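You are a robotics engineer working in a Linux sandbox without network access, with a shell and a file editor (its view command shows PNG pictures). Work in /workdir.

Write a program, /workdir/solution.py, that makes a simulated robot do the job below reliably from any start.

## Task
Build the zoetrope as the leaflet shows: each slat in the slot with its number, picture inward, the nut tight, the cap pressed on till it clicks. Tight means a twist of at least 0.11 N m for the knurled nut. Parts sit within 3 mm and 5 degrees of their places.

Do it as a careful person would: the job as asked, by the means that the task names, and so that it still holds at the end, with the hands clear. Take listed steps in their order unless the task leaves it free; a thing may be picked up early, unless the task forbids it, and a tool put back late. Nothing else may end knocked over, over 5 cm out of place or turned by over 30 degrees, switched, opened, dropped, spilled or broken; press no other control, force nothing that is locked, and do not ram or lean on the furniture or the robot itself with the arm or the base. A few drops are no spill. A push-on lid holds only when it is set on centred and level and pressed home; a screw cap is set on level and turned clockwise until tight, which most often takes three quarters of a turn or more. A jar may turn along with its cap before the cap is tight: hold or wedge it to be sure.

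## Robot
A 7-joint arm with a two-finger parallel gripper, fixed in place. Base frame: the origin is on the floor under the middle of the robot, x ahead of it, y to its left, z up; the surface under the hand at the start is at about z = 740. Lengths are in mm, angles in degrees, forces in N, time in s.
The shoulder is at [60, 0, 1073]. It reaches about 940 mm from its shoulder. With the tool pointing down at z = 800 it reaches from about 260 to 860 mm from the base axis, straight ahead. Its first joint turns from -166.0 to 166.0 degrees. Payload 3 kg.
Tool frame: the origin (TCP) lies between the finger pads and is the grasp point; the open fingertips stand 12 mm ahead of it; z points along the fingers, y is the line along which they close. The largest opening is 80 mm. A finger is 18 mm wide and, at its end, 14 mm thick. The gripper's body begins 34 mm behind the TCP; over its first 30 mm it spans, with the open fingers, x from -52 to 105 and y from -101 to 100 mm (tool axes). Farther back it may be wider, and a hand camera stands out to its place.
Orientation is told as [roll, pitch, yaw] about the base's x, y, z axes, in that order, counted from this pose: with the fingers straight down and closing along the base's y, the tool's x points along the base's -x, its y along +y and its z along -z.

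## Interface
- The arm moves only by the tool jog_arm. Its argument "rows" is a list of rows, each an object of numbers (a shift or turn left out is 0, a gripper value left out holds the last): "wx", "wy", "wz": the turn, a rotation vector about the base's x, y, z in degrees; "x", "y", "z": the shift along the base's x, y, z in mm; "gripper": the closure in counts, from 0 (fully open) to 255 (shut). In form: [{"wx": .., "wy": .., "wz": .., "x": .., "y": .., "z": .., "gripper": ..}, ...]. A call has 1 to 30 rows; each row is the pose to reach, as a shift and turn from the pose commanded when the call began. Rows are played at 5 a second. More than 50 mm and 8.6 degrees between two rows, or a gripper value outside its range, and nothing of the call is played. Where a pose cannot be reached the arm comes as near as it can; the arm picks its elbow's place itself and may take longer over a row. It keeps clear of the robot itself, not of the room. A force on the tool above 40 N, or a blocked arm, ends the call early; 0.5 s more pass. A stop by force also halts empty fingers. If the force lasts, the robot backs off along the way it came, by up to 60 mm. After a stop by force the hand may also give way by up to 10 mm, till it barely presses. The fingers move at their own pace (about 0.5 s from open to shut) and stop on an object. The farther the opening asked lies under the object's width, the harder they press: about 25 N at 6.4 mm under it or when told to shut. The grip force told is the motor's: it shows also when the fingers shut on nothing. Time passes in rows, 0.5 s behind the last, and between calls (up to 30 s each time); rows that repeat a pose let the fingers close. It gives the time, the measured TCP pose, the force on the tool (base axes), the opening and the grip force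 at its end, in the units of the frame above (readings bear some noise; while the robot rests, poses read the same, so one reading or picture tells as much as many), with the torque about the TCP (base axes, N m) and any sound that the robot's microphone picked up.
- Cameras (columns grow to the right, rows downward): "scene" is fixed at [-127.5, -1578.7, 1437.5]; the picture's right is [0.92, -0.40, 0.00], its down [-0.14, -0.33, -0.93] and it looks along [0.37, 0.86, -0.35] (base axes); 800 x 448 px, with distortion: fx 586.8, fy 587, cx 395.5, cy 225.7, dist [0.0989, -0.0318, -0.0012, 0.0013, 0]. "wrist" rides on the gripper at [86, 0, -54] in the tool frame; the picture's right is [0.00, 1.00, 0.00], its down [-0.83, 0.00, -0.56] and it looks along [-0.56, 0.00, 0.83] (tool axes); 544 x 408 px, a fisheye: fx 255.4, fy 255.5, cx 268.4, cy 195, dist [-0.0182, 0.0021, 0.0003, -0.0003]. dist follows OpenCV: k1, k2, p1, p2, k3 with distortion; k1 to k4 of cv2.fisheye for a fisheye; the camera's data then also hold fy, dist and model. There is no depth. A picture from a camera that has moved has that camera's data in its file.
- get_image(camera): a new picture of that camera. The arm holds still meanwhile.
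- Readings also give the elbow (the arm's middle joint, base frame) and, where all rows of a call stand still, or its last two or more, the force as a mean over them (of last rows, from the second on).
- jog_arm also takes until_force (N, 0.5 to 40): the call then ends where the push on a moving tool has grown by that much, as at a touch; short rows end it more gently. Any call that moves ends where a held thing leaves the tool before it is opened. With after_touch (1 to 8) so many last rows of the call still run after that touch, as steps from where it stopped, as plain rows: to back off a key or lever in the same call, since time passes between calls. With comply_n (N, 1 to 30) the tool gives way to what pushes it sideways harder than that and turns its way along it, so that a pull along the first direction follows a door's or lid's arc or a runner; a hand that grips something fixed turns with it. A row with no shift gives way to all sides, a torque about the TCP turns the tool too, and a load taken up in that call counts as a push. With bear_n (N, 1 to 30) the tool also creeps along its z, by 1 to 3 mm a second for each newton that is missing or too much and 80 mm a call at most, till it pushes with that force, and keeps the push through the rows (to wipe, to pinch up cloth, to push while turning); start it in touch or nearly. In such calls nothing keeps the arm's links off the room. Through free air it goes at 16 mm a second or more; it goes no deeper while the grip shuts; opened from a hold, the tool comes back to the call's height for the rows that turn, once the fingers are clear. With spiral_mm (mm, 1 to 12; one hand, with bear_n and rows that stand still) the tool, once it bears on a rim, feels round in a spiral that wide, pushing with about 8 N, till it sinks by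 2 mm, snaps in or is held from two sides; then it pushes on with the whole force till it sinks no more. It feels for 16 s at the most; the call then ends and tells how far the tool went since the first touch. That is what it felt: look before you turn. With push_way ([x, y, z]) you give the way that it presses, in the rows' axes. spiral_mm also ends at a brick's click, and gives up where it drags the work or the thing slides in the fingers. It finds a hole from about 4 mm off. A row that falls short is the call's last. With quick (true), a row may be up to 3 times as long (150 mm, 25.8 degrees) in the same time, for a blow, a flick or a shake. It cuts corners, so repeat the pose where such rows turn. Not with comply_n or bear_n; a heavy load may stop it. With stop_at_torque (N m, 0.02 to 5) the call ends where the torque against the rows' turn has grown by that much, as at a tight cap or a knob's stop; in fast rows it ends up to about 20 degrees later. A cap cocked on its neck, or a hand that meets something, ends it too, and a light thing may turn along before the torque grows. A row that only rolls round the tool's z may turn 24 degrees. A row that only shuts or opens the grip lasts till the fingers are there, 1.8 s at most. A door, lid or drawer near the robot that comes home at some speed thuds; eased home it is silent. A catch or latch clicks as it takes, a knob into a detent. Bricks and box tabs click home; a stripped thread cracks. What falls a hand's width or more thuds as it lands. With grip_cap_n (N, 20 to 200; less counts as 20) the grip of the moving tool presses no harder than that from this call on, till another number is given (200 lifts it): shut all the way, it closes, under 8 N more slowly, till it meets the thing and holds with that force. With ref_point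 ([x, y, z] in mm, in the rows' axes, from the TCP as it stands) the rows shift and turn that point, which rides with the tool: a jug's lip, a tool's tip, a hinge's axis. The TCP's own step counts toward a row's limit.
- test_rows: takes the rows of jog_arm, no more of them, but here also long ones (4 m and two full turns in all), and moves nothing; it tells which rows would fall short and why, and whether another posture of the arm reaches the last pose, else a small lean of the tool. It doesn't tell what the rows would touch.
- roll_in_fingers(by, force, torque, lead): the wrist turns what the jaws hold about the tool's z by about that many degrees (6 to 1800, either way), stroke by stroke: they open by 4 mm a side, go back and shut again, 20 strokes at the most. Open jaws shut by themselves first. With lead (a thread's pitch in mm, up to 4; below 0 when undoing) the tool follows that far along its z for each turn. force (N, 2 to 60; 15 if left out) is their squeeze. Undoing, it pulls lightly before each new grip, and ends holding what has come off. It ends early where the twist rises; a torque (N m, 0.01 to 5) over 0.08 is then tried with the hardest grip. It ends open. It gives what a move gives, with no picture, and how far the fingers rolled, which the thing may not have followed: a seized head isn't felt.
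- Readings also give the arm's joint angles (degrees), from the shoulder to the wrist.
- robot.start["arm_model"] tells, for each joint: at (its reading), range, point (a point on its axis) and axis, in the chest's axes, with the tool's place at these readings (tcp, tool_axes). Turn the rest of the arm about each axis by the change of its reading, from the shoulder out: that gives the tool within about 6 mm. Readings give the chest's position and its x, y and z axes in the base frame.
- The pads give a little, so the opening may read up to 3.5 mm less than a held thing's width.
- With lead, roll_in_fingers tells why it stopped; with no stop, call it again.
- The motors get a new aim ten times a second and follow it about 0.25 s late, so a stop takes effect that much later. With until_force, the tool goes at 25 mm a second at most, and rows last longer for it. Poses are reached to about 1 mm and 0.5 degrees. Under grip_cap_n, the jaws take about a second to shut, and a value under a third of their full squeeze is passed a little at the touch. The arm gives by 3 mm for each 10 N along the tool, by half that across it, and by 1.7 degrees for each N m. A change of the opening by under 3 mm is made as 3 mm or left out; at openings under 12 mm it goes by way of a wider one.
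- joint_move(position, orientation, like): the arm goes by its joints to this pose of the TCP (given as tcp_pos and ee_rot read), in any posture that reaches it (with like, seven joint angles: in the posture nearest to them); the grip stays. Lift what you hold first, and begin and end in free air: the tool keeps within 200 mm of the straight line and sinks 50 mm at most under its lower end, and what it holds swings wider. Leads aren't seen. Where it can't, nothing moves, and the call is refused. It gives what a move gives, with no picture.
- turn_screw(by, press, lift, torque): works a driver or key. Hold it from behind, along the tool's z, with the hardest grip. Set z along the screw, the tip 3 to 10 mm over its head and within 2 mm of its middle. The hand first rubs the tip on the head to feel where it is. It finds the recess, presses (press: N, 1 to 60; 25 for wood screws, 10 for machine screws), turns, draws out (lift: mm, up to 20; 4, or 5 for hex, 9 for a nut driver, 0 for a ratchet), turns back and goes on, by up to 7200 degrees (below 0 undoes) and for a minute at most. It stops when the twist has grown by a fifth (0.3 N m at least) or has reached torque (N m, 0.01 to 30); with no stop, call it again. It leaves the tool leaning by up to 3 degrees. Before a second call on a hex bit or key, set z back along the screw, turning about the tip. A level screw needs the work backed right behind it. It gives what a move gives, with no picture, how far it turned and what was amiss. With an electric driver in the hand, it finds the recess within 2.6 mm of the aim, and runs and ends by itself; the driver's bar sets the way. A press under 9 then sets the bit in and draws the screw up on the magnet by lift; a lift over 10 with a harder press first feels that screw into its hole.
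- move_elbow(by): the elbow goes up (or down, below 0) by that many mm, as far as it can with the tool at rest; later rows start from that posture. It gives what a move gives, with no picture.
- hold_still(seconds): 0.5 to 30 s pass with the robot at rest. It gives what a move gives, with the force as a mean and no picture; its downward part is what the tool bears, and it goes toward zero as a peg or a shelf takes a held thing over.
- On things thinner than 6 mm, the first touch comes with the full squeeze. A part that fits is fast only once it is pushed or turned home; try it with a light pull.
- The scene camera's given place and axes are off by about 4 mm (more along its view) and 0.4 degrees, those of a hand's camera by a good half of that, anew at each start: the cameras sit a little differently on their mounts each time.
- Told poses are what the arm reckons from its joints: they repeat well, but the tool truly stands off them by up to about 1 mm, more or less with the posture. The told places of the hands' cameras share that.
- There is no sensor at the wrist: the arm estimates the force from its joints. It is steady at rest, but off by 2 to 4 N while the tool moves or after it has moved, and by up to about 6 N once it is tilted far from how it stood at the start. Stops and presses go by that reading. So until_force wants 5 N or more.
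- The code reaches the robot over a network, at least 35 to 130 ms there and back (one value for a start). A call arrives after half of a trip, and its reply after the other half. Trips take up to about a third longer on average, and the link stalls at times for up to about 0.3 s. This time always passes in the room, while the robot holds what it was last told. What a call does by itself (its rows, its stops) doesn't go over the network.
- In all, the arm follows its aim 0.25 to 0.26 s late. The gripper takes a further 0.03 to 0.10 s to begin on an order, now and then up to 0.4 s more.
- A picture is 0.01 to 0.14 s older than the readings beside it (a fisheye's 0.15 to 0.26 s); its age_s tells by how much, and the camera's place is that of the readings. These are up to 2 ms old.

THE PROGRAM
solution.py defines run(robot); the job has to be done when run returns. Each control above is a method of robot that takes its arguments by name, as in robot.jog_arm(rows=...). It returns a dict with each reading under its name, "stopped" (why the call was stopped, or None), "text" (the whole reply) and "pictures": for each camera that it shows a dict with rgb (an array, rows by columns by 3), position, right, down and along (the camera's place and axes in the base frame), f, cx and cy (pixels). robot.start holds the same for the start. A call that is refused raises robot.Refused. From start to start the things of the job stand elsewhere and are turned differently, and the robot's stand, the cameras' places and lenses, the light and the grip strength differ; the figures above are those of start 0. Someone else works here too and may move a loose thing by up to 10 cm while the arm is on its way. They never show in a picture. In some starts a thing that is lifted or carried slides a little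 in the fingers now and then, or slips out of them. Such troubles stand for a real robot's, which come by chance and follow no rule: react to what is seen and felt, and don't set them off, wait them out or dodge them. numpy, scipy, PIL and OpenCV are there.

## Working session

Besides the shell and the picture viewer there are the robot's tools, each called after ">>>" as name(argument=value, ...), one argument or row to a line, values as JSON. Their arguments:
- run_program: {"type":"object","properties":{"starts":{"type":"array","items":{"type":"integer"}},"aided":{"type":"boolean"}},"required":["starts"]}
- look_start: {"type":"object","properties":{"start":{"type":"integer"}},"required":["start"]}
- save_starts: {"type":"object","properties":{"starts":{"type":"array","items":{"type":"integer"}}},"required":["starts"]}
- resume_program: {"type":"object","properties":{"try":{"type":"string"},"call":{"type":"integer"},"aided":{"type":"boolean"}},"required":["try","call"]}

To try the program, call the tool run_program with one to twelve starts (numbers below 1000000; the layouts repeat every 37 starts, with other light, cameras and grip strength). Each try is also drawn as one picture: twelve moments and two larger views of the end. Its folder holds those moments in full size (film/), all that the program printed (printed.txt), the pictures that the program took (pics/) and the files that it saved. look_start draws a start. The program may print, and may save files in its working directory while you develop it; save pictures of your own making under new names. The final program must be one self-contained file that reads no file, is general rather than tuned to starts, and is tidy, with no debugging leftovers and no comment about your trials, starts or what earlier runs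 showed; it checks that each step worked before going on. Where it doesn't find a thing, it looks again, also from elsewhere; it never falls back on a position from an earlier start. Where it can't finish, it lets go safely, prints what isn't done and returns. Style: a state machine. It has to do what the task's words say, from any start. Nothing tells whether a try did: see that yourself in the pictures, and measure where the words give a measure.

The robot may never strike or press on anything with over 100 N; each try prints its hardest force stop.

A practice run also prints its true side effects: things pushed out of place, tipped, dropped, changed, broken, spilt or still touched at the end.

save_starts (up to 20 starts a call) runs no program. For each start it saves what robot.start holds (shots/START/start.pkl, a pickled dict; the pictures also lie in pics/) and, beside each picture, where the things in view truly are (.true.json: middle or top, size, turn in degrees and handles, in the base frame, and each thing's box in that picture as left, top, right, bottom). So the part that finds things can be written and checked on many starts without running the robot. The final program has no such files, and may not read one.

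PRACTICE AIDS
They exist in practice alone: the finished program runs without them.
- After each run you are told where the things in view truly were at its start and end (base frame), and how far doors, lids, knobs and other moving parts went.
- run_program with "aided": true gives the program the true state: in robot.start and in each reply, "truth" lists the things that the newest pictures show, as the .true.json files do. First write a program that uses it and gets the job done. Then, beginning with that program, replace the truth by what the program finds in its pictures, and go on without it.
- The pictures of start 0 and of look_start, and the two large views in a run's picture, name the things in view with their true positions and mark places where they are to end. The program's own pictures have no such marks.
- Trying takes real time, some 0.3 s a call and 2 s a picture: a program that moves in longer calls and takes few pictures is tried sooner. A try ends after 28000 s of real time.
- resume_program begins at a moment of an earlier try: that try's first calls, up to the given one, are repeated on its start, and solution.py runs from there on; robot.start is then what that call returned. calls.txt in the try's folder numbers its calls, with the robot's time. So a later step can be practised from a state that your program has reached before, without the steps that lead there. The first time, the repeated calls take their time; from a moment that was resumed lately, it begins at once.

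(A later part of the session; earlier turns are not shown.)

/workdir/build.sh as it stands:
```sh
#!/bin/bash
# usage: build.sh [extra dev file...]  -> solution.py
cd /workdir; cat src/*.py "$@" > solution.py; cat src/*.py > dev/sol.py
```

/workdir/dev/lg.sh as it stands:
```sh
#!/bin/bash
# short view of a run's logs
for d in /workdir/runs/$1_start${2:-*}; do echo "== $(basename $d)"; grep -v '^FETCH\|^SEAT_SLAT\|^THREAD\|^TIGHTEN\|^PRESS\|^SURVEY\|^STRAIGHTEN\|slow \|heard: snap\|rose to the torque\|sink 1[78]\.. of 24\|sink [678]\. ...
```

```bash
cd /workdir; cat > dev/sm.sh <<'EOF'
#!/bin/bash
# one line per start of a run
for d in /workdir/runs/$1_start*; do f=$d/log.txt
echo "$(basename $d): $(grep -c TROUBLE $f) troubles, $(grep -c '^STRAIGHTEN' $f) straighten, $(grep -c '^INSPECT' $f) inspect, t=$(grep -o ' t=[0-9]*' $f | tail -1 | cut -d= -f2), $(grep 'END calls' $f) | $(grep -h 'Stopped\|Built\|BUDGET\|Traceback' $f | cut -c1-150) | $(grep '   hoop' $f | tail -1) | maxlean $(grep leans $f | tail -1 | sed 's/.*\[//; s/\].*//' | tr -s ' ' '\n' | tr -d '-' | sort -g | tail -1)"
done
EOF
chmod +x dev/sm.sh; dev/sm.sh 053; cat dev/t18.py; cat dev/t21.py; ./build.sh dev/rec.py
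```

```text
053_start124: 1 troubles, 6 straighten, 2 inspect, t=1269, END calls 800 done 19 |  |    hoop [ 0.3 -0.3  0.2] tilt 0.3 share 0.91 | maxlean 1.
053_start125: 2 troubles, 2 straighten, 1 inspect, t=1161, END calls 697 done 19 |  |    hoop [-0.6  0.2  0.2] tilt 0.1 share 0.96 | maxlean 1.7
053_start126: 5 troubles, 5 straighten, 1 inspect, t=1253, END calls 783 done 19 |  |    hoop [-0.6 -0.   0.4] tilt 0.3 share 0.91 | maxlean 0.5
053_start127: 2 troubles, 4 straighten, 1 inspect, t=1173, END calls 736 done 19 |  |    hoop [-1.  -0.6  0.4] tilt 0.1 share 0.85 | maxlean 1.
053_start128: 1 troubles, 6 straighten, 1 inspect, t=1297, END calls 804 done 19 |  |    hoop [-1.  -0.5  0.1] tilt 0.2 share 0.84 | maxlean 0.8
053_start129: 6 troubles, 4 straighten, 1 inspect, t=1382, END calls 871 done 19 |  |    hoop [-0.8  0.2  0.8] tilt 0.3 share 0.85 | maxlean 0.5
053_start130: 5 troubles, 4 straighten, 1 inspect, t=1573, END calls 940 done 19 |  |    hoop [ 0.4 -1.2  0.4] tilt 0.4 share 0.83 | maxlean 0.8
053_start131: 0 troubles, 6 straighten, 1 inspect, t=1160, END calls 742 done 19 |  |    hoop [ 0.8 -0.3  0.5] tilt 0.4 share 0.85 | maxlean 0.5
053_start132: 0 troubles, 4 straighten, 1 inspect, t=1078, END calls 693 done 19 |  |    hoop [-1.2  0.5  0.3] tilt 0.1 share 0.89 | maxlean 0.8
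053_start133: 4 troubles, 3 straighten, 1 inspect, t=1298, END calls 776 done 19 |  |    hoop [-0.7 -0.5  0.7] tilt 0.3 share 0.91 | maxlean 0.5
053_start134: 2 troubles, 6 straighten, 2 inspect, t=1418, END calls 886 done 19 |  |    hoop [-0.5 -0.   0.2] tilt 0.3 share 0.85 | maxlean 0.5
053_start135: 2 troubles, 3 straighten, 1 inspect, t=1279, END calls 775 done 19 |  |    hoop [-0.   0.4  0.1] tilt 0.3 share 0.90 | maxlean 0.8
from off import *
import time
def job_state(run, call):
    d = load('/workdir/runs/%s/state_%04d.pkl' % (run, call)); job = Job(FakeRobot(0)); job.arm.chain = job.pilot.chain = Chain(load('/workdir/runs/%s/start.pkl' % run))
    job.planner = Planner(job.arm, job.bench)
    unpack(job.bench, d['bench']); job.arm.errors = d['errors']; job.arm.aim = job.arm.tool = Pose(*d['aim']); job.thing = unkey(d['thing'])
    job.pilot.load = d['load'] and (unkey(d['load'][0]), Grip(**d['load'][1]))
    return job
def why(job, thing):
    b, pl = job.bench, job.planner.pilot
    pose = b.pose(thing); ground = max(b.table, pose.world(thing.points)[:, 2].min()); solids = b.solids((thing,))
    print(thing.name, pose.world(thing.middle), pose.axes)
    c = Counter(); rows = []
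    for g0 in thing.grips:
        g = pose.carry(g0).over(ground)
        if not from_above(g): continue
        way = [g.backed(r) for r in (0, thing.rise)]
        sp = [bool(pl.chain.spans(w)) for w in way]
        room = [round(pl.room(p, solids), 1) for p in (*way, way[0].backed(45), way[0].backed(90))]
        re = [pl.reaches([w], solids) for w in way]
        rows.append((g0.true, round(g0.cost), round(180 - g.tilt), sp, room, re))
    for r in rows[:: max(1, len(rows) // 24)]: print('  ', r)
if __name__ == '__main__':
    for run, call in (('042_start13', 467), ('042_start13', 595)):
        job = job_state(run, call); why(job, job.thing)
from off import *
def crop(v, p, half=45, s=4):
    c = v.pixels(np.array(p, float)).round().astype(int); im = np.pad(v.shot.picture['rgb'], ((half, half), (half, half), (0, 0)))
    c = np.clip(c, 0, [543, 407]); return cv2.resize(im[c[1]:c[1] + 2 * half, c[0]:c[0] + 2 * half], None, fx=s, fy=s, interpolation=cv2.INTER_CUBIC)
def truth(v, name): return [(t['centre'], t.get('tilt'), t.get('size')) for t in v.truth if name in t['name']]
if __name__ == '__main__':
    ims = []
    for run, name, thing, idx in (('044_start100', 'nut', NUT, (34, 35, 39, 40)), ('044_start103', 'nut', NUT, (35, 36, 40, 41)), ('044_start104', 'nut', NUT, (34, 35, 39, 40)), ('044_start111', 'cap', CAP, (37, 38, 42, 43))):
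        for i in idx:
            v = P(run, i); j = job_at(run, i); ld = j.pilot.load
            p = ld[1].holding(v.shot.tool).world(thing.middle) if ld else j.bench.pose(thing).world(thing.middle)
            t = truth(v, name); print(run, i, p, t)
            if t: p = t[0][0]
            ims.append(crop(v, p, s=3))
    out(ims, 4)
```

>>> run_program(
  starts=[183,185,188,191,192,193,194,195,196,197,198,199],
  aided=true,
)

```text
start 183: the program ran to its end; ended at 1467 s after 860 calls; force stops 0; side effects: none; picture: runs/061_start183/film.png
truly, at the start (base frame, mm): iron foot middle [521.0, 319.0, 809.0], turned -162.0 degrees; wooden column middle [265.0, 725.0, 758.0], turned -136.0 degrees; thrust bearing middle [135.0, 601.0, 745.0], turned 45.0 degrees; slotted drum disk middle [319.0, 468.0, 757.0], turned -43.0 degrees; nylon collar middle [768.0, -95.0, 744.0], turned 5.0 degrees; picture slat middle [718.0, 337.0, 794.0], turned -43.0 degrees; picture slat middle [386.0, 677.0, 794.0], turned -55.0 degrees; picture slat middle [795.0, 267.0, 794.0], turned -43.0 degrees; picture slat middle [445.0, 591.0, 794.0], turned -55.0 degrees; picture slat middle [505.0, 506.0, 794.0], turned -55.0 degrees; picture slat middle [871.0, 196.0, 794.0], turned -43.0 degrees; picture slat middle [357.0, 720.0, 794.0], turned -55.0 degrees; picture slat middle [756.0, 302.0, 794.0], turned -43.0 degrees; picture slat middle [475.0, 549.0, 794.0], turned -55.0 degrees; picture slat middle [833.0, 231.0, 794.0], turned -43.0 degrees; picture slat middle [416.0, 634.0, 794.0], turned -55.0 degrees
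truly, at the end (base frame, mm): iron foot middle [521.0, 316.0, 809.0], turned -165.0 degrees; slotted drum disk middle [521.0, 316.0, 825.0], turned -2.0 degrees; nylon collar middle [521.0, 316.0, 846.0], turned 153.0 degrees; picture slat middle [525.0, 402.0, 862.0], turned -2.0 degrees; picture slat middle [568.0, 389.0, 862.0], turned -32.0 degrees; picture slat middle [599.0, 357.0, 862.0], turned -62.0 degrees; picture slat middle [609.0, 312.0, 862.0], turned -92.0 degrees; picture slat middle [596.0, 269.0, 862.0], turned -122.0 degrees; picture slat middle [562.0, 239.0, 862.0], turned -152.0 degrees; picture slat middle [518.0, 229.0, 862.0], turned 178.0 degrees; picture slat middle [474.0, 242.0, 862.0], turned 148.0 degrees; picture slat middle [444.0, 275.0, 862.0], turned 118.0 degrees; picture slat middle [434.0, 319.0, 862.0], turned 87.0 degrees; picture slat middle [447.0, 363.0, 862.0], turned 58.0 degrees; picture slat middle [480.0, 394.0, 862.0], turned 28.0 degrees; rim hoop middle [521.0, 317.0, 907.0], turned 115.0 degrees

start 185: the program ran to its end; ended at 1184 s after 737 calls; force stops 0; side effects: none; picture: runs/061_start185/film.png
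truly, at the start (base frame, mm): iron foot middle [463.0, 12.0, 809.0], turned 15.0 degrees; wooden column middle [498.0, 369.0, 758.0], turned -89.0 degrees; thrust bearing middle [677.0, 202.0, 745.0], turned 76.0 degrees; slotted drum disk middle [396.0, 229.0, 757.0], turned -88.0 degrees; nylon collar middle [635.0, -464.0, 744.0], turned -85.0 degrees; picture slat middle [554.0, -214.0, 794.0], turned -84.0 degrees; picture slat middle [565.0, 363.0, 794.0], turned -90.0 degrees; picture slat middle [564.0, -317.0, 794.0], turned -84.0 degrees; picture slat middle [565.0, 259.0, 794.0], turned -90.0 degrees; picture slat middle [565.0, 155.0, 794.0], turned -90.0 degrees; picture slat middle [575.0, -421.0, 794.0], turned -84.0 degrees; picture slat middle [565.0, 415.0, 794.0], turned -90.0 degrees; picture slat middle [559.0, -266.0, 794.0], turned -84.0 degrees; picture slat middle [565.0, 207.0, 794.0], turned -90.0 degrees; picture slat middle [570.0, -369.0, 794.0], turned -84.0 degrees; picture slat middle [565.0, 311.0, 794.0], turned -90.0 degrees
truly, at the end (base frame, mm): iron foot middle [462.0, 12.0, 809.0], turned 14.0 degrees; wooden column middle [462.0, 12.0, 780.0], turned -45.0 degrees; slotted drum disk middle [463.0, 12.0, 825.0], turned -106.0 degrees; nylon collar middle [463.0, 12.0, 846.0], turned -145.0 degrees; picture slat middle [546.0, -12.0, 862.0], turned -106.0 degrees; picture slat middle [524.0, -51.0, 862.0], turned -136.0 degrees; picture slat middle [484.0, -73.0, 862.0], turned -166.0 degrees; picture slat middle [439.0, -72.0, 862.0], turned 164.0 degrees; picture slat middle [399.0, -49.0, 862.0], turned 134.0 degrees; picture slat middle [377.0, -9.0, 862.0], turned 104.0 degrees; picture slat middle [378.0,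 36.0, 862.0], turned 74.0 degrees; picture slat middle [402.0, 76.0, 862.0], turned 44.0 degrees; picture slat middle [442.0, 98.0, 862.0], turned 14.0 degrees; picture slat middle [487.0, 97.0, 862.0], turned -16.0 degrees; picture slat middle [526.0, 73.0, 862.0], turned -46.0 degrees; picture slat middle [548.0, 34.0, 862.0], turned -76.0 degrees

start 188: the program ran to its end; ended at 1283 s after 811 calls; force stops 0; side effects: none; picture: runs/061_start188/film.png
truly, at the start (base frame, mm): iron foot middle [353.0, 324.0, 809.0], turned -40.0 degrees; wooden column middle [195.0, 778.0, 758.0], turned -88.0 degrees; thrust bearing middle [364.0, 786.0, 745.0], turned -52.0 degrees; slotted drum disk middle [193.0, 495.0, 757.0], turned -57.0 degrees; nylon collar middle [872.0, 162.0, 744.0], turned -121.0 degrees; picture slat middle [648.0, 290.0, 794.0], turned -43.0 degrees; picture slat middle [278.0, 642.0, 794.0], turned -45.0 degrees; picture slat middle [723.0, 218.0, 794.0], turned -43.0 degrees; picture slat middle [352.0, 569.0, 794.0], turned -45.0 degrees; picture slat middle [426.0, 496.0, 794.0], turned -45.0 degrees; picture slat middle [799.0, 147.0, 794.0], turned -43.0 degrees; picture slat middle [241.0, 678.0, 794.0], turned -45.0 degrees; picture slat middle [686.0, 254.0, 794.0], turned -43.0 degrees; picture slat middle [389.0, 532.0, 794.0], turned -45.0 degrees; picture slat middle [761.0, 183.0, 794.0], turned -43.0 degrees; picture slat middle [315.0, 605.0, 794.0], turned -45.0 degrees
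truly, at the end (base frame, mm): iron foot middle [353.0, 324.0, 809.0], turned -41.0 degrees; wooden column middle [354.0, 324.0, 780.0], turned 15.0 degrees; slotted drum disk middle [354.0, 324.0, 825.0], turned -63.0 degrees; nylon collar middle [354.0, 324.0, 846.0], turned 147.0 degrees; picture slat middle [432.0, 364.0, 862.0], turned -63.0 degrees; picture slat middle [441.0, 319.0, 862.0], turned -93.0 degrees; picture slat middle [428.0, 277.0, 862.0], turned -123.0 degrees; picture slat middle [394.0, 246.0, 862.0], turned -153.0 degrees; picture slat middle [349.0, 236.0, 862.0], turned 177.0 degrees; picture slat middle [307.0, 251.0, 862.0], turned 147.0 degrees; picture slat middle [275.0, 284.0, 862.0], turned 117.0 degrees; picture slat middle [266.0, 328.0, 862.0], turned 87.0 degrees; picture slat middle [280.0, 371.0, 862.0], turned 57.0 degrees; picture slat middle [314.0, 402.0, 862.0], turned 27.0 degrees; picture slat middle [358.0, 411.0, 862.0], turned -3.0 degrees; picture slat middle [401.0, 398.0, 862.0], turned -33.0 degrees

start 191: the program ran to its end; ended at 1293 s after 780 calls; force stops 0; side effects: none; picture: runs/061_start191/film.png
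truly, at the start (base frame, mm): iron foot middle [458.0, 329.0, 809.0], turned -72.0 degrees; wooden column middle [194.0, 668.0, 758.0], turned -25.0 degrees; thrust bearing middle [99.0, 664.0, 745.0], turned 142.0 degrees; slotted drum disk middle [255.0, 486.0, 757.0], turned -38.0 degrees; nylon collar middle [830.0, -19.0, 744.0], turned -118.0 degrees; picture slat middle [626.0, 366.0, 794.0], turned -40.0 degrees; picture slat middle [392.0, 649.0, 794.0], turned -55.0 degrees; picture slat middle [705.0, 299.0, 794.0], turned -40.0 degrees; picture slat middle [451.0, 563.0, 794.0], turned -55.0 degrees; picture slat middle [511.0, 478.0, 794.0], turned -55.0 degrees; picture slat middle [785.0, 233.0, 794.0], turned -40.0 degrees; picture slat middle [363.0, 691.0, 794.0], turned -55.0 degrees; picture slat middle [666.0, 333.0, 794.0], turned -40.0 degrees; picture slat middle [481.0, 520.0, 794.0], turned -55.0 degrees; picture slat middle [745.0, 266.0, 794.0], turned -40.0 degrees; picture slat middle [422.0, 606.0, 794.0], turned -55.0 degrees
truly, at the end (base frame, mm): iron foot middle [458.0, 329.0, 809.0], turned -72.0 degrees; wooden column middle [459.0, 329.0, 780.0], turned 96.0 degrees; slotted drum disk middle [458.0, 329.0, 825.0], turned -135.0 degrees; nylon collar middle [459.0, 329.0, 846.0], turned -15.0 degrees; picture slat middle [521.0, 267.0, 862.0], turned -135.0 degrees; picture slat middle [481.0, 244.0, 862.0], turned -165.0 degrees; picture slat middle [435.0, 244.0, 862.0], turned 165.0 degrees; picture slat middle [396.0, 267.0, 862.0], turned 135.0 degrees; picture slat middle [374.0, 307.0, 862.0], turned 105.0 degrees; picture slat middle [373.0, 352.0, 862.0], turned 75.0 degrees; picture slat middle [396.0, 391.0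, 862.0], turned 45.0 degrees; picture slat middle [435.0, 414.0, 862.0], turned 15.0 degrees; picture slat middle [481.0, 414.0, 862.0], turned -15.0 degrees; picture slat middle [521.0, 391.0, 862.0], turned -45.0 degrees; picture slat middle [543.0, 352.0, 862.0], turned -75.0 degrees; picture slat middle [544.0, 306.0, 862.0], turned -105.0 degrees

start 192: the program ran to its end; ended at 1220 s after 756 calls; force stops 1, the hardest at 40 N; side effects: none; picture: runs/061_start192/film.png
truly, at the start (base frame, mm): iron foot middle [562.0, 465.0, 809.0], turned -42.0 degrees; wooden column middle [137.0, 790.0, 758.0], turned -94.0 degrees; thrust bearing middle [379.0, 717.0, 745.0], turned 103.0 degrees; slotted drum disk middle [211.0, 519.0, 757.0], turned -40.0 degrees; nylon collar middle [612.0, 44.0, 744.0], turned 120.0 degrees; picture slat middle [682.0, 298.0, 794.0], turned -36.0 degrees; picture slat middle [284.0, 685.0, 794.0], turned -42.0 degrees; picture slat middle [766.0, 237.0, 794.0], turned -36.0 degrees; picture slat middle [361.0, 616.0, 794.0], turned -42.0 degrees; picture slat middle [439.0, 547.0, 794.0], turned -42.0 degrees; picture slat middle [851.0, 176.0, 794.0], turned -36.0 degrees; picture slat middle [245.0, 720.0, 794.0], turned -42.0 degrees; picture slat middle [724.0, 267.0, 794.0], turned -36.0 degrees; picture slat middle [400.0, 582.0, 794.0], turned -42.0 degrees; picture slat middle [809.0, 206.0, 794.0], turned -36.0 degrees; picture slat middle [323.0, 651.0, 794.0], turned -42.0 degrees
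truly, at the end (base frame, mm): iron foot middle [561.0, 466.0, 809.0], turned -47.0 degrees; slotted drum disk middle [561.0, 466.0, 825.0], turned -50.0 degrees; nylon collar middle [561.0, 466.0, 846.0], turned 131.0 degrees; picture slat middle [628.0, 522.0, 862.0], turned -50.0 degrees; picture slat middle [648.0, 481.0, 862.0], turned -80.0 degrees; picture slat middle [644.0, 436.0, 862.0], turned -110.0 degrees; picture slat middle [577.0, 379.0, 862.0], turned -170.0 degrees; picture slat middle [531.0, 383.0, 862.0], turned 160.0 degrees; picture slat middle [494.0, 409.0, 862.0], turned 130.0 degrees; picture slat middle [475.0, 451.0, 862.0], turned 100.0 degrees; picture slat middle [479.0, 495.0, 862.0], turned 70.0 degrees; picture slat middle [505.0, 533.0, 862.0], turned 40.0 degrees; picture slat middle [546.0, 552.0, 862.0], turned 10.0 degrees; picture slat middle [591.0, 548.0, 862.0], turned -20.0 degrees; rim hoop middle [561.0, 464.0, 907.0], turned 4.0 degrees; knurled nut middle [561.0, 466.0, 859.0], turned 80.0 degrees

start 193: the program ran to its end; ended at 1118 s after 694 calls; force stops 0; side effects: none; picture: runs/061_start193/film.png
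truly, at the start (base frame, mm): iron foot middle [376.0, 419.0, 809.0], turned 114.0 degrees; wooden column middle [246.0, 739.0, 758.0], turned 68.0 degrees; slotted drum disk middle [84.0, 493.0, 757.0], turned -45.0 degrees; nylon collar middle [666.0, 27.0, 744.0], turned 88.0 degrees; picture slat middle [580.0, 329.0, 794.0], turned -39.0 degrees; picture slat middle [134.0, 735.0, 794.0], turned -51.0 degrees; picture slat middle [661.0, 264.0, 794.0], turned -39.0 degrees; picture slat middle [200.0, 653.0, 794.0], turned -51.0 degrees; picture slat middle [265.0, 572.0, 794.0], turned -51.0 degrees; picture slat middle [742.0, 199.0, 794.0], turned -39.0 degrees; picture slat middle [102.0, 775.0, 794.0], turned -51.0 degrees; picture slat middle [621.0, 297.0, 794.0], turned -39.0 degrees; picture slat middle [232.0, 613.0, 794.0], turned -51.0 degrees; picture slat middle [702.0, 231.0, 794.0], turned -39.0 degrees; picture slat middle [167.0, 694.0, 794.0], turned -51.0 degrees; picture slat middle [539.0, 362.0, 794.0], turned -39.0 degrees
truly, at the end (base frame, mm): iron foot middle [376.0, 418.0, 809.0], turned 112.0 degrees; slotted drum disk middle [376.0, 418.0, 825.0], turned -47.0 degrees; nylon collar middle [376.0, 418.0, 846.0], turned 78.0 degrees; picture slat middle [439.0, 478.0, 862.0], turned -47.0 degrees; picture slat middle [461.0, 438.0, 862.0], turned -76.0 degrees; picture slat middle [460.0, 393.0, 862.0], turned -106.0 degrees; picture slat middle [396.0, 332.0, 862.0], turned -167.0 degrees; picture slat middle [350.0, 333.0, 862.0], turned 163.0 degrees; picture slat middle [312.0, 357.0, 862.0], turned 133.0 degrees; picture slat middle [290.0, 397.0, 862.0], turned 103.0 degrees; picture slat middle [291.0, 443.0, 862.0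], turned 73.0 degrees; picture slat middle [315.0, 481.0, 862.0], turned 43.0 degrees; picture slat middle [355.0, 503.0, 862.0], turned 13.0 degrees; picture slat middle [401.0, 502.0, 862.0], turned -17.0 degrees; rim hoop middle [375.0, 418.0, 907.0], turned 47.0 degrees; knurled nut middle [376.0, 418.0, 859.0], turned 150.0 degrees

start 194: the program ran to its end; ended at 1066 s after 666 calls; force stops 0; side effects: none; picture: runs/061_start194/film.png
truly, at the start (base frame, mm): iron foot middle [436.0, 422.0, 809.0], turned -51.0 degrees; wooden column middle [-6.0, 646.0, 758.0], turned -36.0 degrees; thrust bearing middle [118.0, 690.0, 745.0], turned 112.0 degrees; slotted drum disk middle [227.0, 545.0, 757.0], turned 75.0 degrees; nylon collar middle [711.0, 84.0, 744.0], turned -135.0 degrees; picture slat middle [617.0, 440.0, 794.0], turned -43.0 degrees; picture slat middle [259.0, 799.0, 794.0], turned -45.0 degrees; picture slat middle [693.0, 369.0, 794.0], turned -43.0 degrees; picture slat middle [332.0, 726.0, 794.0], turned -45.0 degrees; picture slat middle [405.0, 652.0, 794.0], turned -45.0 degrees; picture slat middle [768.0, 297.0, 794.0], turned -43.0 degrees; picture slat middle [222.0, 836.0, 794.0], turned -45.0 degrees; picture slat middle [655.0, 404.0, 794.0], turned -43.0 degrees; picture slat middle [369.0, 689.0, 794.0], turned -45.0 degrees; picture slat middle [730.0, 333.0, 794.0], turned -43.0 degrees; picture slat middle [295.0, 762.0, 794.0], turned -45.0 degrees
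truly, at the end (base frame, mm): iron foot middle [436.0, 422.0, 809.0], turned -54.0 degrees; slotted drum disk middle [436.0, 422.0, 825.0], turned 88.0 degrees; nylon collar middle [436.0, 422.0, 846.0], turned -152.0 degrees; picture slat middle [348.0, 425.0, 862.0], turned 88.0 degrees; picture slat middle [362.0, 469.0, 862.0], turned 58.0 degrees; picture slat middle [395.0, 500.0, 862.0], turned 28.0 degrees; picture slat middle [439.0, 510.0, 862.0], turned -2.0 degrees; picture slat middle [483.0, 497.0, 862.0], turned -32.0 degrees; picture slat middle [514.0, 463.0, 862.0], turned -62.0 degrees; picture slat middle [524.0, 418.0, 862.0], turned -92.0 degrees; picture slat middle [510.0, 375.0, 862.0], turned -123.0 degrees; picture slat middle [477.0, 344.0, 862.0], turned -152.0 degrees; picture slat middle [433.0, 334.0, 862.0], turned 177.0 degrees; picture slat middle [389.0, 348.0, 862.0], turned 148.0 degrees; picture slat middle [358.0, 381.0, 862.0], turned 118.0 degrees; rim hoop middle [435.0, 422.0, 907.0], turned 39.0 degrees

start 195: the program ran to its end; ended at 1171 s after 721 calls; force stops 0; side effects: none; picture: runs/061_start195/film.png
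truly, at the start (base frame, mm): iron foot middle [295.0, 403.0, 809.0], turned -26.0 degrees; wooden column middle [-37.0, 661.0, 758.0], turned -160.0 degrees; slotted drum disk middle [143.0, 553.0, 757.0], turned -46.0 degrees; nylon collar middle [523.0, 35.0, 744.0], turned -53.0 degrees; picture slat middle [580.0, 345.0, 794.0], turned -37.0 degrees; picture slat middle [191.0, 767.0, 794.0], turned -52.0 degrees; picture slat middle [663.0, 283.0, 794.0], turned -37.0 degrees; picture slat middle [255.0, 685.0, 794.0], turned -52.0 degrees; picture slat middle [319.0, 603.0, 794.0], turned -52.0 degrees; picture slat middle [746.0, 220.0, 794.0], turned -37.0 degrees; picture slat middle [159.0, 808.0, 794.0], turned -52.0 degrees; picture slat middle [621.0, 314.0, 794.0], turned -37.0 degrees; picture slat middle [287.0, 644.0, 794.0], turned -52.0 degrees; picture slat middle [704.0, 251.0, 794.0], turned -37.0 degrees; picture slat middle [223.0, 726.0, 794.0], turned -52.0 degrees; picture slat middle [538.0, 377.0, 794.0], turned -37.0 degrees
truly, at the end (base frame, mm): iron foot middle [295.0, 403.0, 809.0], turned -28.0 degrees; slotted drum disk middle [295.0, 404.0, 825.0], turned -47.0 degrees; nylon collar middle [295.0, 404.0, 846.0], turned -54.0 degrees; picture slat middle [360.0, 464.0, 862.0], turned -47.0 degrees; picture slat middle [381.0, 424.0, 862.0], turned -77.0 degrees; picture slat middle [380.0, 378.0, 862.0], turned -107.0 degrees; picture slat middle [356.0, 340.0, 862.0], turned -137.0 degrees; picture slat middle [315.0, 318.0, 862.0], turned -167.0 degrees; picture slat middle [270.0, 319.0, 862.0], turned 163.0 degrees; picture slat middle [231.0, 343.0, 862.0], turned 133.0 degrees; picture slat middle [209.0, 384.0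, 862.0], turned 103.0 degrees; picture slat middle [211.0, 429.0, 862.0], turned 73.0 degrees; picture slat middle [235.0, 468.0, 862.0], turned 44.0 degrees; picture slat middle [275.0, 489.0, 862.0], turned 13.0 degrees; picture slat middle [321.0, 488.0, 862.0], turned -17.0 degrees; rim hoop middle [296.0, 403.0, 907.0], turned -13.0 degrees

start 196: the program ran to its end; ended at 1182 s after 703 calls; force stops 0; side effects: none; picture: runs/061_start196/film.png
truly, at the start (base frame, mm): iron foot middle [459.0, 259.0, 809.0], turned -55.0 degrees; wooden column middle [130.0, 492.0, 758.0], turned 174.0 degrees; thrust bearing middle [158.0, 557.0, 745.0], turned 173.0 degrees; slotted drum disk middle [275.0, 399.0, 757.0], turned -152.0 degrees; nylon collar middle [740.0, 38.0, 744.0], turned 159.0 degrees; picture slat middle [643.0, 290.0, 794.0], turned -48.0 degrees; picture slat middle [296.0, 642.0, 794.0], turned -37.0 degrees; picture slat middle [712.0, 212.0, 794.0], turned -48.0 degrees; picture slat middle [379.0, 579.0, 794.0], turned -37.0 degrees; picture slat middle [463.0, 517.0, 794.0], turned -37.0 degrees; picture slat middle [782.0, 135.0, 794.0], turned -48.0 degrees; picture slat middle [254.0, 673.0, 794.0], turned -37.0 degrees; picture slat middle [678.0, 251.0, 794.0], turned -48.0 degrees; picture slat middle [421.0, 548.0, 794.0], turned -37.0 degrees; picture slat middle [747.0, 173.0, 794.0], turned -48.0 degrees; picture slat middle [338.0, 611.0, 794.0], turned -37.0 degrees
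truly, at the end (base frame, mm): iron foot middle [459.0, 259.0, 809.0], turned -55.0 degrees; slotted drum disk middle [459.0, 259.0, 825.0], turned -150.0 degrees; nylon collar middle [459.0, 259.0, 846.0], turned 159.0 degrees; picture slat middle [459.0, 171.0, 862.0], turned 180.0 degrees; picture slat middle [415.0, 182.0, 862.0], turned 150.0 degrees; picture slat middle [383.0, 215.0, 862.0], turned 120.0 degrees; picture slat middle [372.0, 259.0, 862.0], turned 90.0 degrees; picture slat middle [384.0, 303.0, 862.0], turned 60.0 degrees; picture slat middle [416.0, 335.0, 862.0], turned 30.0 degrees; picture slat middle [460.0, 347.0, 862.0], turned 0.0 degrees; picture slat middle [504.0, 335.0, 862.0], turned -30.0 degrees; picture slat middle [536.0, 303.0, 862.0], turned -60.0 degrees; picture slat middle [548.0, 258.0, 862.0], turned -90.0 degrees; picture slat middle [536.0, 215.0, 862.0], turned -120.0 degrees; rim hoop middle [460.0, 258.0, 907.0], turned -168.0 degrees; knurled nut middle [459.0, 259.0, 859.0], turned -103.0 degrees

start 197: the program ran to its end; ended at 1105 s after 704 calls; force stops 0; side effects: none; picture: runs/061_start197/film.png
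truly, at the start (base frame, mm): iron foot middle [375.0, 322.0, 809.0], turned 73.0 degrees; wooden column middle [108.0, 622.0, 758.0], turned 71.0 degrees; thrust bearing middle [178.0, 637.0, 745.0], turned 74.0 degrees; slotted drum disk middle [223.0, 470.0, 757.0], turned -45.0 degrees; nylon collar middle [674.0, 43.0, 744.0], turned 22.0 degrees; picture slat middle [622.0, 344.0, 794.0], turned -46.0 degrees; picture slat middle [326.0, 676.0, 794.0], turned -43.0 degrees; picture slat middle [695.0, 270.0, 794.0], turned -46.0 degrees; picture slat middle [403.0, 605.0, 794.0], turned -43.0 degrees; picture slat middle [479.0, 534.0, 794.0], turned -43.0 degrees; picture slat middle [768.0, 196.0, 794.0], turned -46.0 degrees; picture slat middle [288.0, 712.0, 794.0], turned -43.0 degrees; picture slat middle [658.0, 307.0, 794.0], turned -46.0 degrees; picture slat middle [441.0, 570.0, 794.0], turned -43.0 degrees; picture slat middle [731.0, 233.0, 794.0], turned -46.0 degrees; picture slat middle [365.0, 641.0, 794.0], turned -43.0 degrees
truly, at the end (base frame, mm): iron foot middle [375.0, 322.0, 809.0], turned 71.0 degrees; slotted drum disk middle [375.0, 322.0, 825.0], turned -49.0 degrees; nylon collar middle [375.0, 322.0, 846.0], turned 19.0 degrees; picture slat middle [441.0, 380.0, 862.0], turned -49.0 degrees; picture slat middle [461.0, 339.0, 862.0], turned -79.0 degrees; picture slat middle [458.0, 294.0, 862.0], turned -109.0 degrees; picture slat middle [433.0, 256.0, 862.0], turned -139.0 degrees; picture slat middle [392.0, 236.0, 862.0], turned -169.0 degrees; picture slat middle [347.0, 239.0, 862.0], turned 161.0 degrees; picture slat middle [308.0, 265.0, 862.0], turned 131.0 degrees; picture slat middle [289.0, 305.0,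 862.0], turned 102.0 degrees; picture slat middle [292.0, 351.0, 862.0], turned 71.0 degrees; picture slat middle [317.0, 389.0, 862.0], turned 41.0 degrees; picture slat middle [358.0, 409.0, 862.0], turned 11.0 degrees; picture slat middle [404.0, 405.0, 862.0], turned -19.0 degrees; rim hoop middle [374.0, 323.0, 907.0], turned -25.0 degrees

start 198: the program ran to its end; ended at 1068 s after 680 calls; force stops 0; side effects: none; picture: runs/061_start198/film.png
truly, at the start (base frame, mm): iron foot middle [455.0, 307.0, 809.0], turned 147.0 degrees; wooden column middle [108.0, 658.0, 758.0], turned -151.0 degrees; thrust bearing middle [338.0, 433.0, 745.0], turned -93.0 degrees; slotted drum disk middle [153.0, 381.0, 757.0], turned 128.0 degrees; nylon collar middle [597.0, -101.0, 744.0], turned -133.0 degrees; picture slat middle [669.0, 238.0, 794.0], turned -48.0 degrees; picture slat middle [230.0, 665.0, 794.0], turned -39.0 degrees; picture slat middle [739.0, 162.0, 794.0], turned -48.0 degrees; picture slat middle [310.0, 599.0, 794.0], turned -39.0 degrees; picture slat middle [391.0, 532.0, 794.0], turned -39.0 degrees; picture slat middle [809.0, 85.0, 794.0], turned -48.0 degrees; picture slat middle [190.0, 698.0, 794.0], turned -39.0 degrees; picture slat middle [704.0, 200.0, 794.0], turned -48.0 degrees; picture slat middle [351.0, 565.0, 794.0], turned -39.0 degrees; picture slat middle [774.0, 123.0, 794.0], turned -48.0 degrees; picture slat middle [270.0, 632.0, 794.0], turned -39.0 degrees
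truly, at the end (base frame, mm): iron foot middle [455.0, 307.0, 809.0], turned 143.0 degrees; slotted drum disk middle [455.0, 307.0, 825.0], turned 130.0 degrees; nylon collar middle [455.0, 306.0, 846.0], turned -136.0 degrees; picture slat middle [388.0, 250.0, 862.0], turned 130.0 degrees; picture slat middle [368.0, 291.0, 862.0], turned 100.0 degrees; picture slat middle [372.0, 337.0, 862.0], turned 70.0 degrees; picture slat middle [399.0, 374.0, 862.0], turned 40.0 degrees; picture slat middle [440.0, 393.0, 862.0], turned 10.0 degrees; picture slat middle [485.0, 389.0, 862.0], turned -20.0 degrees; picture slat middle [522.0, 363.0, 862.0], turned -50.0 degrees; picture slat middle [542.0, 322.0, 862.0], turned -80.0 degrees; picture slat middle [538.0, 277.0, 862.0], turned -110.0 degrees; picture slat middle [471.0, 220.0, 862.0], turned -170.0 degrees; picture slat middle [425.0, 224.0, 862.0], turned 160.0 degrees; rim hoop middle [456.0, 306.0, 907.0], turned -157.0 degrees; knurled nut middle [455.0, 307.0, 859.0], turned -117.0 degrees

start 199: the program ran to its end; ended at 1308 s after 766 calls; force stops 0; side effects: none; picture: runs/061_start199/film.png
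truly, at the start (base frame, mm): iron foot middle [409.0, 448.0, 809.0], turned 141.0 degrees; wooden column middle [-10.0, 625.0, 758.0], turned 48.0 degrees; thrust bearing middle [353.0, 313.0, 745.0], turned -11.0 degrees; slotted drum disk middle [149.0, 520.0, 757.0], turned -48.0 degrees; nylon collar middle [561.0, 452.0, 744.0], turned -156.0 degrees; picture slat middle [616.0, 302.0, 794.0], turned -44.0 degrees; picture slat middle [198.0, 746.0, 794.0], turned -34.0 degrees; picture slat middle [692.0, 230.0, 794.0], turned -44.0 degrees; picture slat middle [284.0, 688.0, 794.0], turned -34.0 degrees; picture slat middle [370.0, 629.0, 794.0], turned -34.0 degrees; picture slat middle [767.0, 158.0, 794.0], turned -44.0 degrees; picture slat middle [155.0, 776.0, 794.0], turned -34.0 degrees; picture slat middle [654.0, 266.0, 794.0], turned -44.0 degrees; picture slat middle [327.0, 658.0, 794.0], turned -34.0 degrees; picture slat middle [729.0, 194.0, 794.0], turned -44.0 degrees; picture slat middle [241.0, 717.0, 794.0], turned -34.0 degrees
truly, at the end (base frame, mm): iron foot middle [410.0, 448.0, 809.0], turned 139.0 degrees; slotted drum disk middle [410.0, 448.0, 825.0], turned -31.0 degrees; nylon collar middle [410.0, 448.0, 846.0], turned -113.0 degrees; picture slat middle [455.0, 523.0, 862.0], turned -32.0 degrees; picture slat middle [487.0, 490.0, 862.0], turned -61.0 degrees; picture slat middle [497.0, 446.0, 862.0], turned -92.0 degrees; picture slat middle [408.0, 361.0, 862.0], turned 179.0 degrees; picture slat middle [364.0, 374.0, 862.0], turned 149.0 degrees; picture slat middle [332.0, 406.0, 862.0], turned 119.0 degrees; picture slat middle [322.0, 450.0, 862.0], turned 89.0 degrees; picture slat middle [335.0, 494.0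, 862.0], turned 58.0 degrees; picture slat middle [368.0, 525.0, 862.0], turned 29.0 degrees; picture slat middle [412.0, 536.0, 862.0], turned -1.0 degrees; rim hoop middle [409.0, 450.0, 907.0], turned -40.0 degrees; knurled nut middle [410.0, 448.0, 859.0], turned 35.0 degrees; spindle cap middle [410.0, 448.0, 877.0], turned -167.0 degrees
```

```bash
cd /workdir; dev/sm.sh 061; dev/lg.sh 061 | cut -c1-190 | head -230
```

```text
061_start183: 3 troubles, 7 straighten, 2 inspect, t=1450, END calls 860 done 19 |  |    hoop [-0.8  1.   0.3] tilt 0.3 share 0.96 | maxlean 1.8
061_start185: 2 troubles, 5 straighten, 1 inspect, t=1173, END calls 737 done 19 |  |    hoop [-0.8 -0.2  0.5] tilt 0.2 share 0.91 | maxlean 1.8
061_start188: 0 troubles, 8 straighten, 1 inspect, t=1273, END calls 811 done 19 |  |    hoop [-0.1 -1.7  0.4] tilt 0.3 share 0.76 | maxlean 1.6
061_start191: 0 troubles, 5 straighten, 1 inspect, t=1280, END calls 780 done 19 |  |    hoop [-0.   0.4 -0.2] tilt 0.0 share 0.94 | maxlean 1.2
061_start192: 3 troubles, 3 straighten, 2 inspect, t=1210, END calls 756 done 19 |  |    hoop [ 0.1 -1.7 -0. ] tilt 0.3 share 0.85 | maxlean 1.2
061_start193: 0 troubles, 6 straighten, 1 inspect, t=1101, END calls 694 done 19 |  |    hoop [-0.8 -0.2  0.5] tilt 0.1 share 0.89 | maxlean 0.8
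061_start194: 0 troubles, 2 straighten, 1 inspect, t=1049, END calls 666 done 19 |  |    hoop [-1.3 -0.2  1. ] tilt 0.4 share 0.81 | maxlean 0.9
061_start195: 2 troubles, 3 straighten, 1 inspect, t=1160, END calls 721 done 19 |  |    hoop [ 0.1 -0.4  0.8] tilt 0.2 share 0.87 | maxlean 0.7
061_start196: 0 troubles, 5 straighten, 1 inspect, t=1170, END calls 703 done 19 |  |    hoop [ 0.4 -0.9  0.6] tilt 0.4 share 0.84 | maxlean 0.5
061_start197: 0 troubles, 3 straighten, 1 inspect, t=1091, END calls 704 done 19 |  |    hoop [-0.4  0.1  0.6] tilt 0.4 share 0.83 | maxlean 0.5
061_start198: 0 troubles, 4 straighten, 1 inspect, t=1056, END calls 680 done 19 |  |    hoop [ 0.4 -0.6  0.4] tilt 0.4 share 0.91 | maxlean 0.8
061_start199: 2 troubles, 4 straighten, 1 inspect, t=1296, END calls 766 done 19 |  |    hoop [-0.5  0.9  0.2] tilt 0.6 share 0.84 | maxlean 1.8
== 061_start183
SET_DOWN cap t=203 p=29 c=135
   down at [841.  38. 756.] tool tilt 20 thing tilt 0
   ! 154 jog_arm t=233 [318.2, 467.6, 791.5] 0.0 stopped in row 3: the held thing left the tool [] -2.5 
  TROUBLE a move ended early: stopped in row 3: the held thing left the tool
SEARCH disk t=238 p=30 c=157
   sink 1.2 of 12.0 [521.6 316.1 876.5] [-1.6, 1.6, 0.3]
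   sink -0.2 of 12.0 [518.4 319.3 876.5] [0.1, 1.8, 1.4]
   hoop [-0.3 -2.3  0.3] tilt 0.3 share 0.87
  TROUBLE the hoop is not where it was
SEARCH hoop t=1254 p=100 c=748
   hunt p104 0.78 0.78 0.08 0.06 0.03 0.01 -0.02 [522. 314. 906.] tilt 0
   hunt p109 0.92 0.91 0.90 0.90 [522. 314. 906.] tilt 0
   confirm 0.92 [522. 314. 906.] tilt 0
   FOUND hoop None [522. 314. 906.] tilt 0
SET_DOWN hoop t=1328 p=109 c=785
   down at [255. 537. 757.] tool tilt 0 thing tilt 0
   hoop [-0.8  1.   0.3] tilt 0.3 share 0.96
END calls 860 done 19
   leans [-1.8 -1.4  0.2  0.2  0.  -0.2 -0.2  0.2  0.  -0.5 -0.5 -0.2] p 120
== 061_start185
   ! 135 jog_arm t=203 [396.6, 229.0, 920.9] 0.0 stopped in row 5: the held thing left the tool ['heard: thud'] 0.5 
  TROUBLE a move ended early: stopped in row 5: the held thing left the tool
SEARCH disk t=206 p=29 c=137
   sink 14.6 of 24.0 [462.6  12.6 876.5] [0.1, 0.0, 3.7]
   hoop [-0.8 -0.2  0.5] tilt 0.2 share 0.91
END calls 737 done 19
   leans [-1.8  0.   0.  -0.2  0.   0.1  0.   0.   0.  -0.2 -0.5 -0.4] p 97
== 061_start188
SET_DOWN collar t=197 p=29 c=135
   down at [711.  64. 756.] tool tilt 10 thing tilt 0
   sink 2.5 of 5.5 [401.5 398.2 824.1] [-0.2, 0.4, -0.5]
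   sink -1.6 of 5.5 [403.9 402.  824.1] [0.8, 1.0, 1.5]
   sink 2.1 of 5.5 [401.5 398.2 824.1] [0.1, 0.7, 0.7]
   sink 1.7 of 5.5 [403.  397.3 824.1] [0.8, 0.2, 1.5]
   hoop [-0.1 -1.7  0.4] tilt 0.3 share 0.76
END calls 811 done 19
   leans [ 0.4  0.   0.  -0.2 -0.2 -1.6  0.4 -0.2  0.  -0.5 -1.  -0.4] p 101
== 061_start191
SET_DOWN nut t=199 p=29 c=132
   down at [838. 108. 755.] tool tilt 10 thing tilt 0
   sink 0.7 of 24.0 [458.2 328.1 877. ] [0.3, 1.5, -0.5]
   sink -0.4 of 24.0 [462.7 328.1 877. ] [-0.3, 0.5, -0.6]
   sink -0.0 of 24.0 [459.5 328.1 877. ] [0.3, 1.0, -0.4]
   hoop [-0.   0.4 -0.2] tilt 0.0 share 0.94
END calls 780 done 19
   leans [-0.5 -0.8 -0.2 -0.5 -0.7 -0.5 -0.2 -0.2 -0.2 -0.5 -0.7 -1.2] p 96
== 061_start192
   ! 294 jog_arm t=540 [284.1, 683.9, 1014.9] 0.0 stopped in row 6: the held thing left the tool ['heard: thud'] 1.2 
  TROUBLE a move ended early: stopped in row 6: the held thing left the tool
SEARCH slat 2 t=544 p=45 c=297
   hunt p49 0.56 0.40 0.27 0.21 0.15 0.02 -0.10 [275. 692. 799.] tilt 24 true tilt 24 err [1. 1. 1.]
   hunt p54 0.64 0.62 0.61 0.58 [276. 690. 796.] tilt 24 true tilt 24 err [ 2. -1. -2.]
   confirm 0.64 [276. 690. 796.] tilt 24 true tilt 24 err [ 2. -1. -2.]
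   FOUND slat 2 None [276. 690. 796.] tilt 24 true tilt 24 err [ 2. -1. -2.]
   hoop [ 0.7 -1.9 -0.1] tilt 0.3 share 0.88
  TROUBLE the hoop is not where it was
SEARCH hoop t=1080 p=95 c=672
   hunt p99 0.78 0.78 0.07 0.07 0.06 0.05 [562. 463. 907.] tilt 0
   hunt p104 0.92 0.92 0.91 0.91 [562. 463. 906.] tilt 0 true tilt 0 err [ 0. -1. -1.]
   confirm 0.92 [562. 463. 906.] tilt 0 true tilt 0 err [ 0. -1. -1.]
   FOUND hoop None [562. 463. 906.] tilt 0 true tilt 0 err [ 0. -1. -1.]
SET_DOWN hoop t=1143 p=104 c=709
   down at [567. 105. 758.] tool tilt 0 thing tilt 0
   hoop [ 0.1 -1.7 -0. ] tilt 0.3 share 0.85
END calls 756 done 19
   leans [ 0.   0.2  0.   0.2  0.   0.   0.1  0.  -0.2 -1.  -1.2 -1. ] p 111
== 061_start193
   hoop [-0.8 -0.2  0.5] tilt 0.1 share 0.89
END calls 694 done 19
   leans [ 0.1  0.   0.   0.   0.   0.  -0.1  0.  -0.2 -0.5 -0.8 -0.3] p 94
== 061_start194
   hoop [-1.3 -0.2  1. ] tilt 0.4 share 0.81
END calls 666 done 19
   leans [ 0.5  0.5  0.5  0.5  0.9  0.6  0.5  0.7  0.8  0.2  0.1 -0.1] p 89
== 061_start195
   sink -3.8 of 22.4 [295.3 404.4 851.4] [-0.2, -0.5, 0.5]
   sink 1.9 of 12.0 [294.9 403.8 876.4] [0.6, 0.2, -0.1]
   sink -0.1 of 12.0 [299.4 403.8 876.4] [0.2, -0.6, 1.5]
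   sink -0.1 of 12.0 [296.2 403.8 876.4] [0.4, -0.2, -0.2]
   ! 405 jog_arm t=712 [746.6, 221.5, 865.1] 0.0 stopped in row 1: the held thing left the tool [] -0.1 
  TROUBLE a move ended early: stopped in row 1: the held thing left the tool
SEARCH slat 6 t=716 p=57 c=408
   hunt p61 0.69 0.25 0.20 0.18 0.13 0.04 0.00 [747. 222. 792.] tilt 0 true tilt 0 err [ 1.  1. -2.]
   hunt p66 0.66 0.66 0.65 0.64 [747. 222. 792.] tilt 0 true tilt 0 err [ 1.  1. -2.]
   confirm 0.66 [747. 222. 792.] tilt 0 true tilt 0 err [ 1.  1. -2.]
   FOUND slat 6 rack [746. 221. 793.] tilt 0 true tilt 0 err [-0.  0. -1.]
   hoop [ 0.1 -0.4  0.8] tilt 0.2 share 0.87
END calls 721 done 19
   leans [ 0.2  0.   0.5  0.   0.   0.7  0.   0.2  0.   0.  -0.2 -0.2] p 98
== 061_start196
   sink 1.3 of 20.2 [459.5 259.3 851.5] [-0.7, -1.5, 0.4]
   sink 0.4 of 20.2 [460.3 259.3 851.5] [-1.7, 0.2, -0.2]
   hoop [ 0.4 -0.9  0.6] tilt 0.4 share 0.84
END calls 703 done 19
   leans [-0.2  0.   0.  -0.1 -0.5 -0.5 -0.5  0.   0.  -0.2  0.  -0.2] p 95
== 061_start197
   hoop [-0.4  0.1  0.6] tilt 0.4 share 0.83
END calls 704 done 19
   leans [ 0.1 -0.2 -0.2 -0.5 -0.5 -0.2  0.   0.  -0.5 -0.2 -0.2 -0.2] p 88
== 061_start198
   hoop [ 0.4 -0.6  0.4] tilt 0.4 share 0.91
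END calls 680 done 19
   leans [-0.2 -0.5 -0.5 -0.8 -0.2 -0.2  0.1  0.   0.  -0.2 -0.5 -0.5] p 90
== 061_start199
SET_DOWN nut t=206 p=29 c=135
   down at [769. 308. 754.] tool tilt 10 thing tilt 0
   sink 0.7 of 24.0 [408.7 448.1 876.3] [0.5, 1.1, 0.3]
   sink -0.5 of 24.0 [408.7 443.6 876.3] [0.6, 0.8, 0.9]
   ! 584 jog_arm t=1018 [581.6, 339.7, 857.1] 0.0 stopped in row 3: the held thing left the tool [] -0.8 
  TROUBLE a move ended early: stopped in row 3: the held thing left the tool
SEARCH slat 12 t=1023 p=76 c=587
   hunt p80 0.64 0.30 0.28 0.26 0.08 0.04 0.00 [583. 341. 792.] tilt 4 true tilt 3 err [-0. -1. -2.]
   hunt p85 0.66 0.66 0.66 0.66 [583. 341. 792.] tilt 4 true tilt 3 err [-0. -1. -2.]
   confirm 0.66 [583. 341. 792.] tilt 4 true tilt 3 err [-0. -1. -2.]
   FOUND slat 12 rack [580. 339. 793.] tilt 0 true tilt 3 err [-3. -3. -1.]
   hoop [-0.5  0.9  0.2] tilt 0.6 share 0.84
END calls 766 done 19
   leans [ 0.4  0.1  0.  -1.5 -1.7 -1.8 -1.1 -0.2 -0.5 -0.8 -0.8 -0.2] p 101
```

View /workdir/runs/061_start185/film.png

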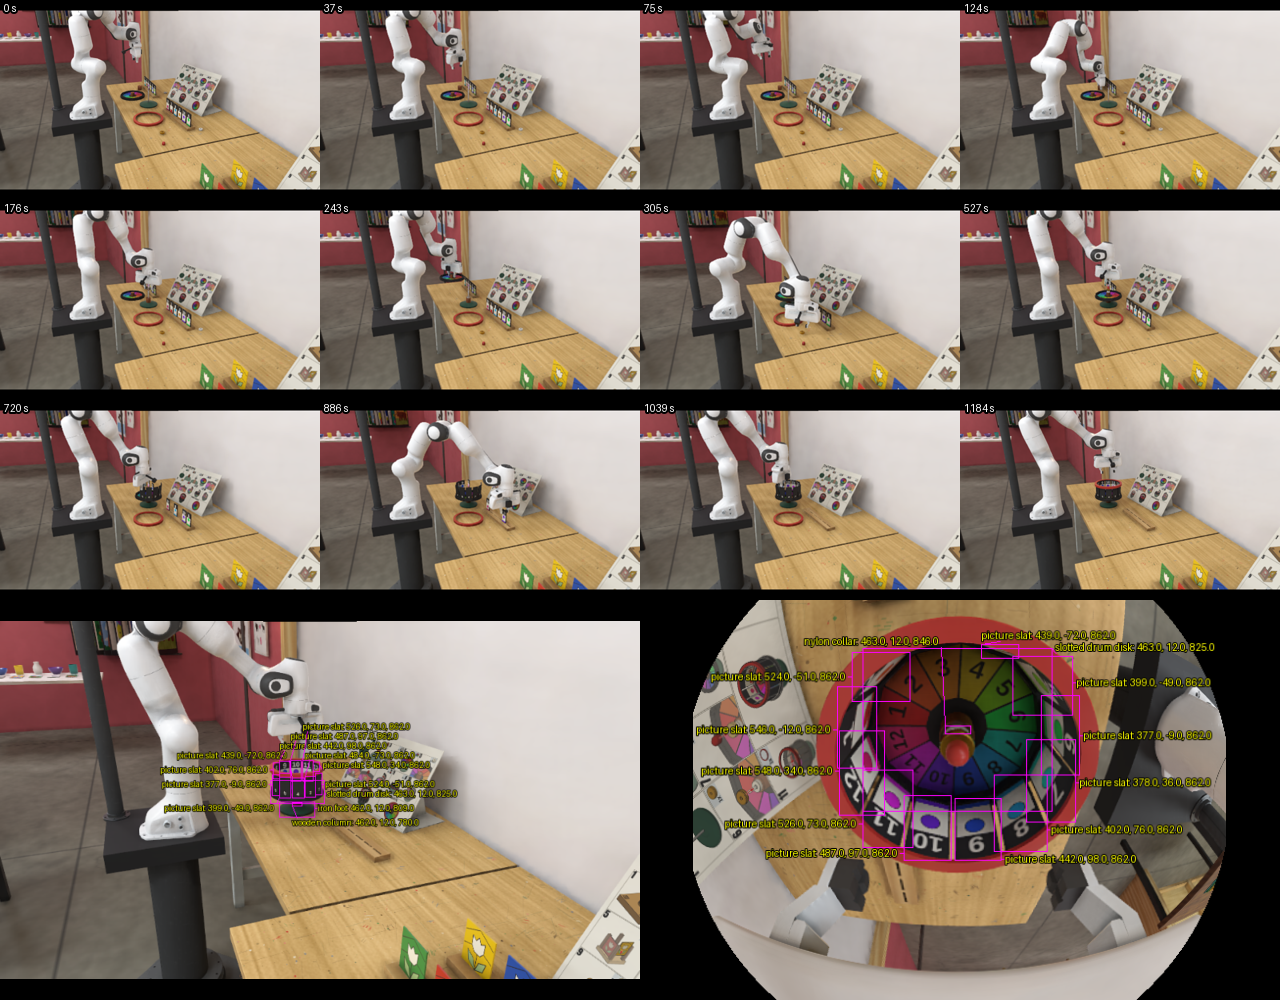

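```bash
cd /workdir; for r in 044 052 053 054 061; do grep -H 'TROUBLE' runs/${r}_*/log.txt | sed 's/.*TROUBLE //; s/[0-9.]\+/N/g'; done | sort | uniq -c | sort -rn; for r in 044 052 053 054 061; do for f in runs/${r}_*/log.txt; do grep -A8 'left the tool .\?\[\|hold nothing' $f | grep '^SEARCH\|FOUND' | cut -c1-110 | tr '\n' ' ' | sed "s|^|$(basename $(dirname $f)) |; s/  */ /g"; [ -n "$(grep 'left the tool\|hold nothing' $f)" ] && echo; done; done | cut -c1-330
```

```text
     76 a move ended early: stopped in row N: the held thing left the tool; the commanded pose is now the measured one
     19 there is no place from which to look at slat N
     18 the nut is not where it was
     17 the nut does not go in
     17 the cap does not go in
     12 there is no place to look from
     10 the hoop is not where it was
      7 the disk is not where it was
      6 a swing ended early: the held thing left the tool; the commanded pose is now the measured one
      4 the slat N is not where it was
      4 the slat N does not go in
      4 the column is not where it was
      2 the slat N is not to be found
      2 the nut is not to be found
      2 the nut is not tight
      2 the fingers hold nothing
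      2 the column is not to be found
      2 the cap is not where it was
      1 there is no way to take hold of the slat N
      1 there is no way to take hold of the nut
      1 the fingers shut to N mm instead of N mm
      1 the fingers met something on their way down
      1 the collar is not where it was
      1 the bearing is not where it was









052_start116 SEARCH slat 11 t=1140 p=95 c=689 FOUND slat 11 None [631. 401. 754.] tilt 106 true tilt 105 err [-0. -0. -0.] 
```

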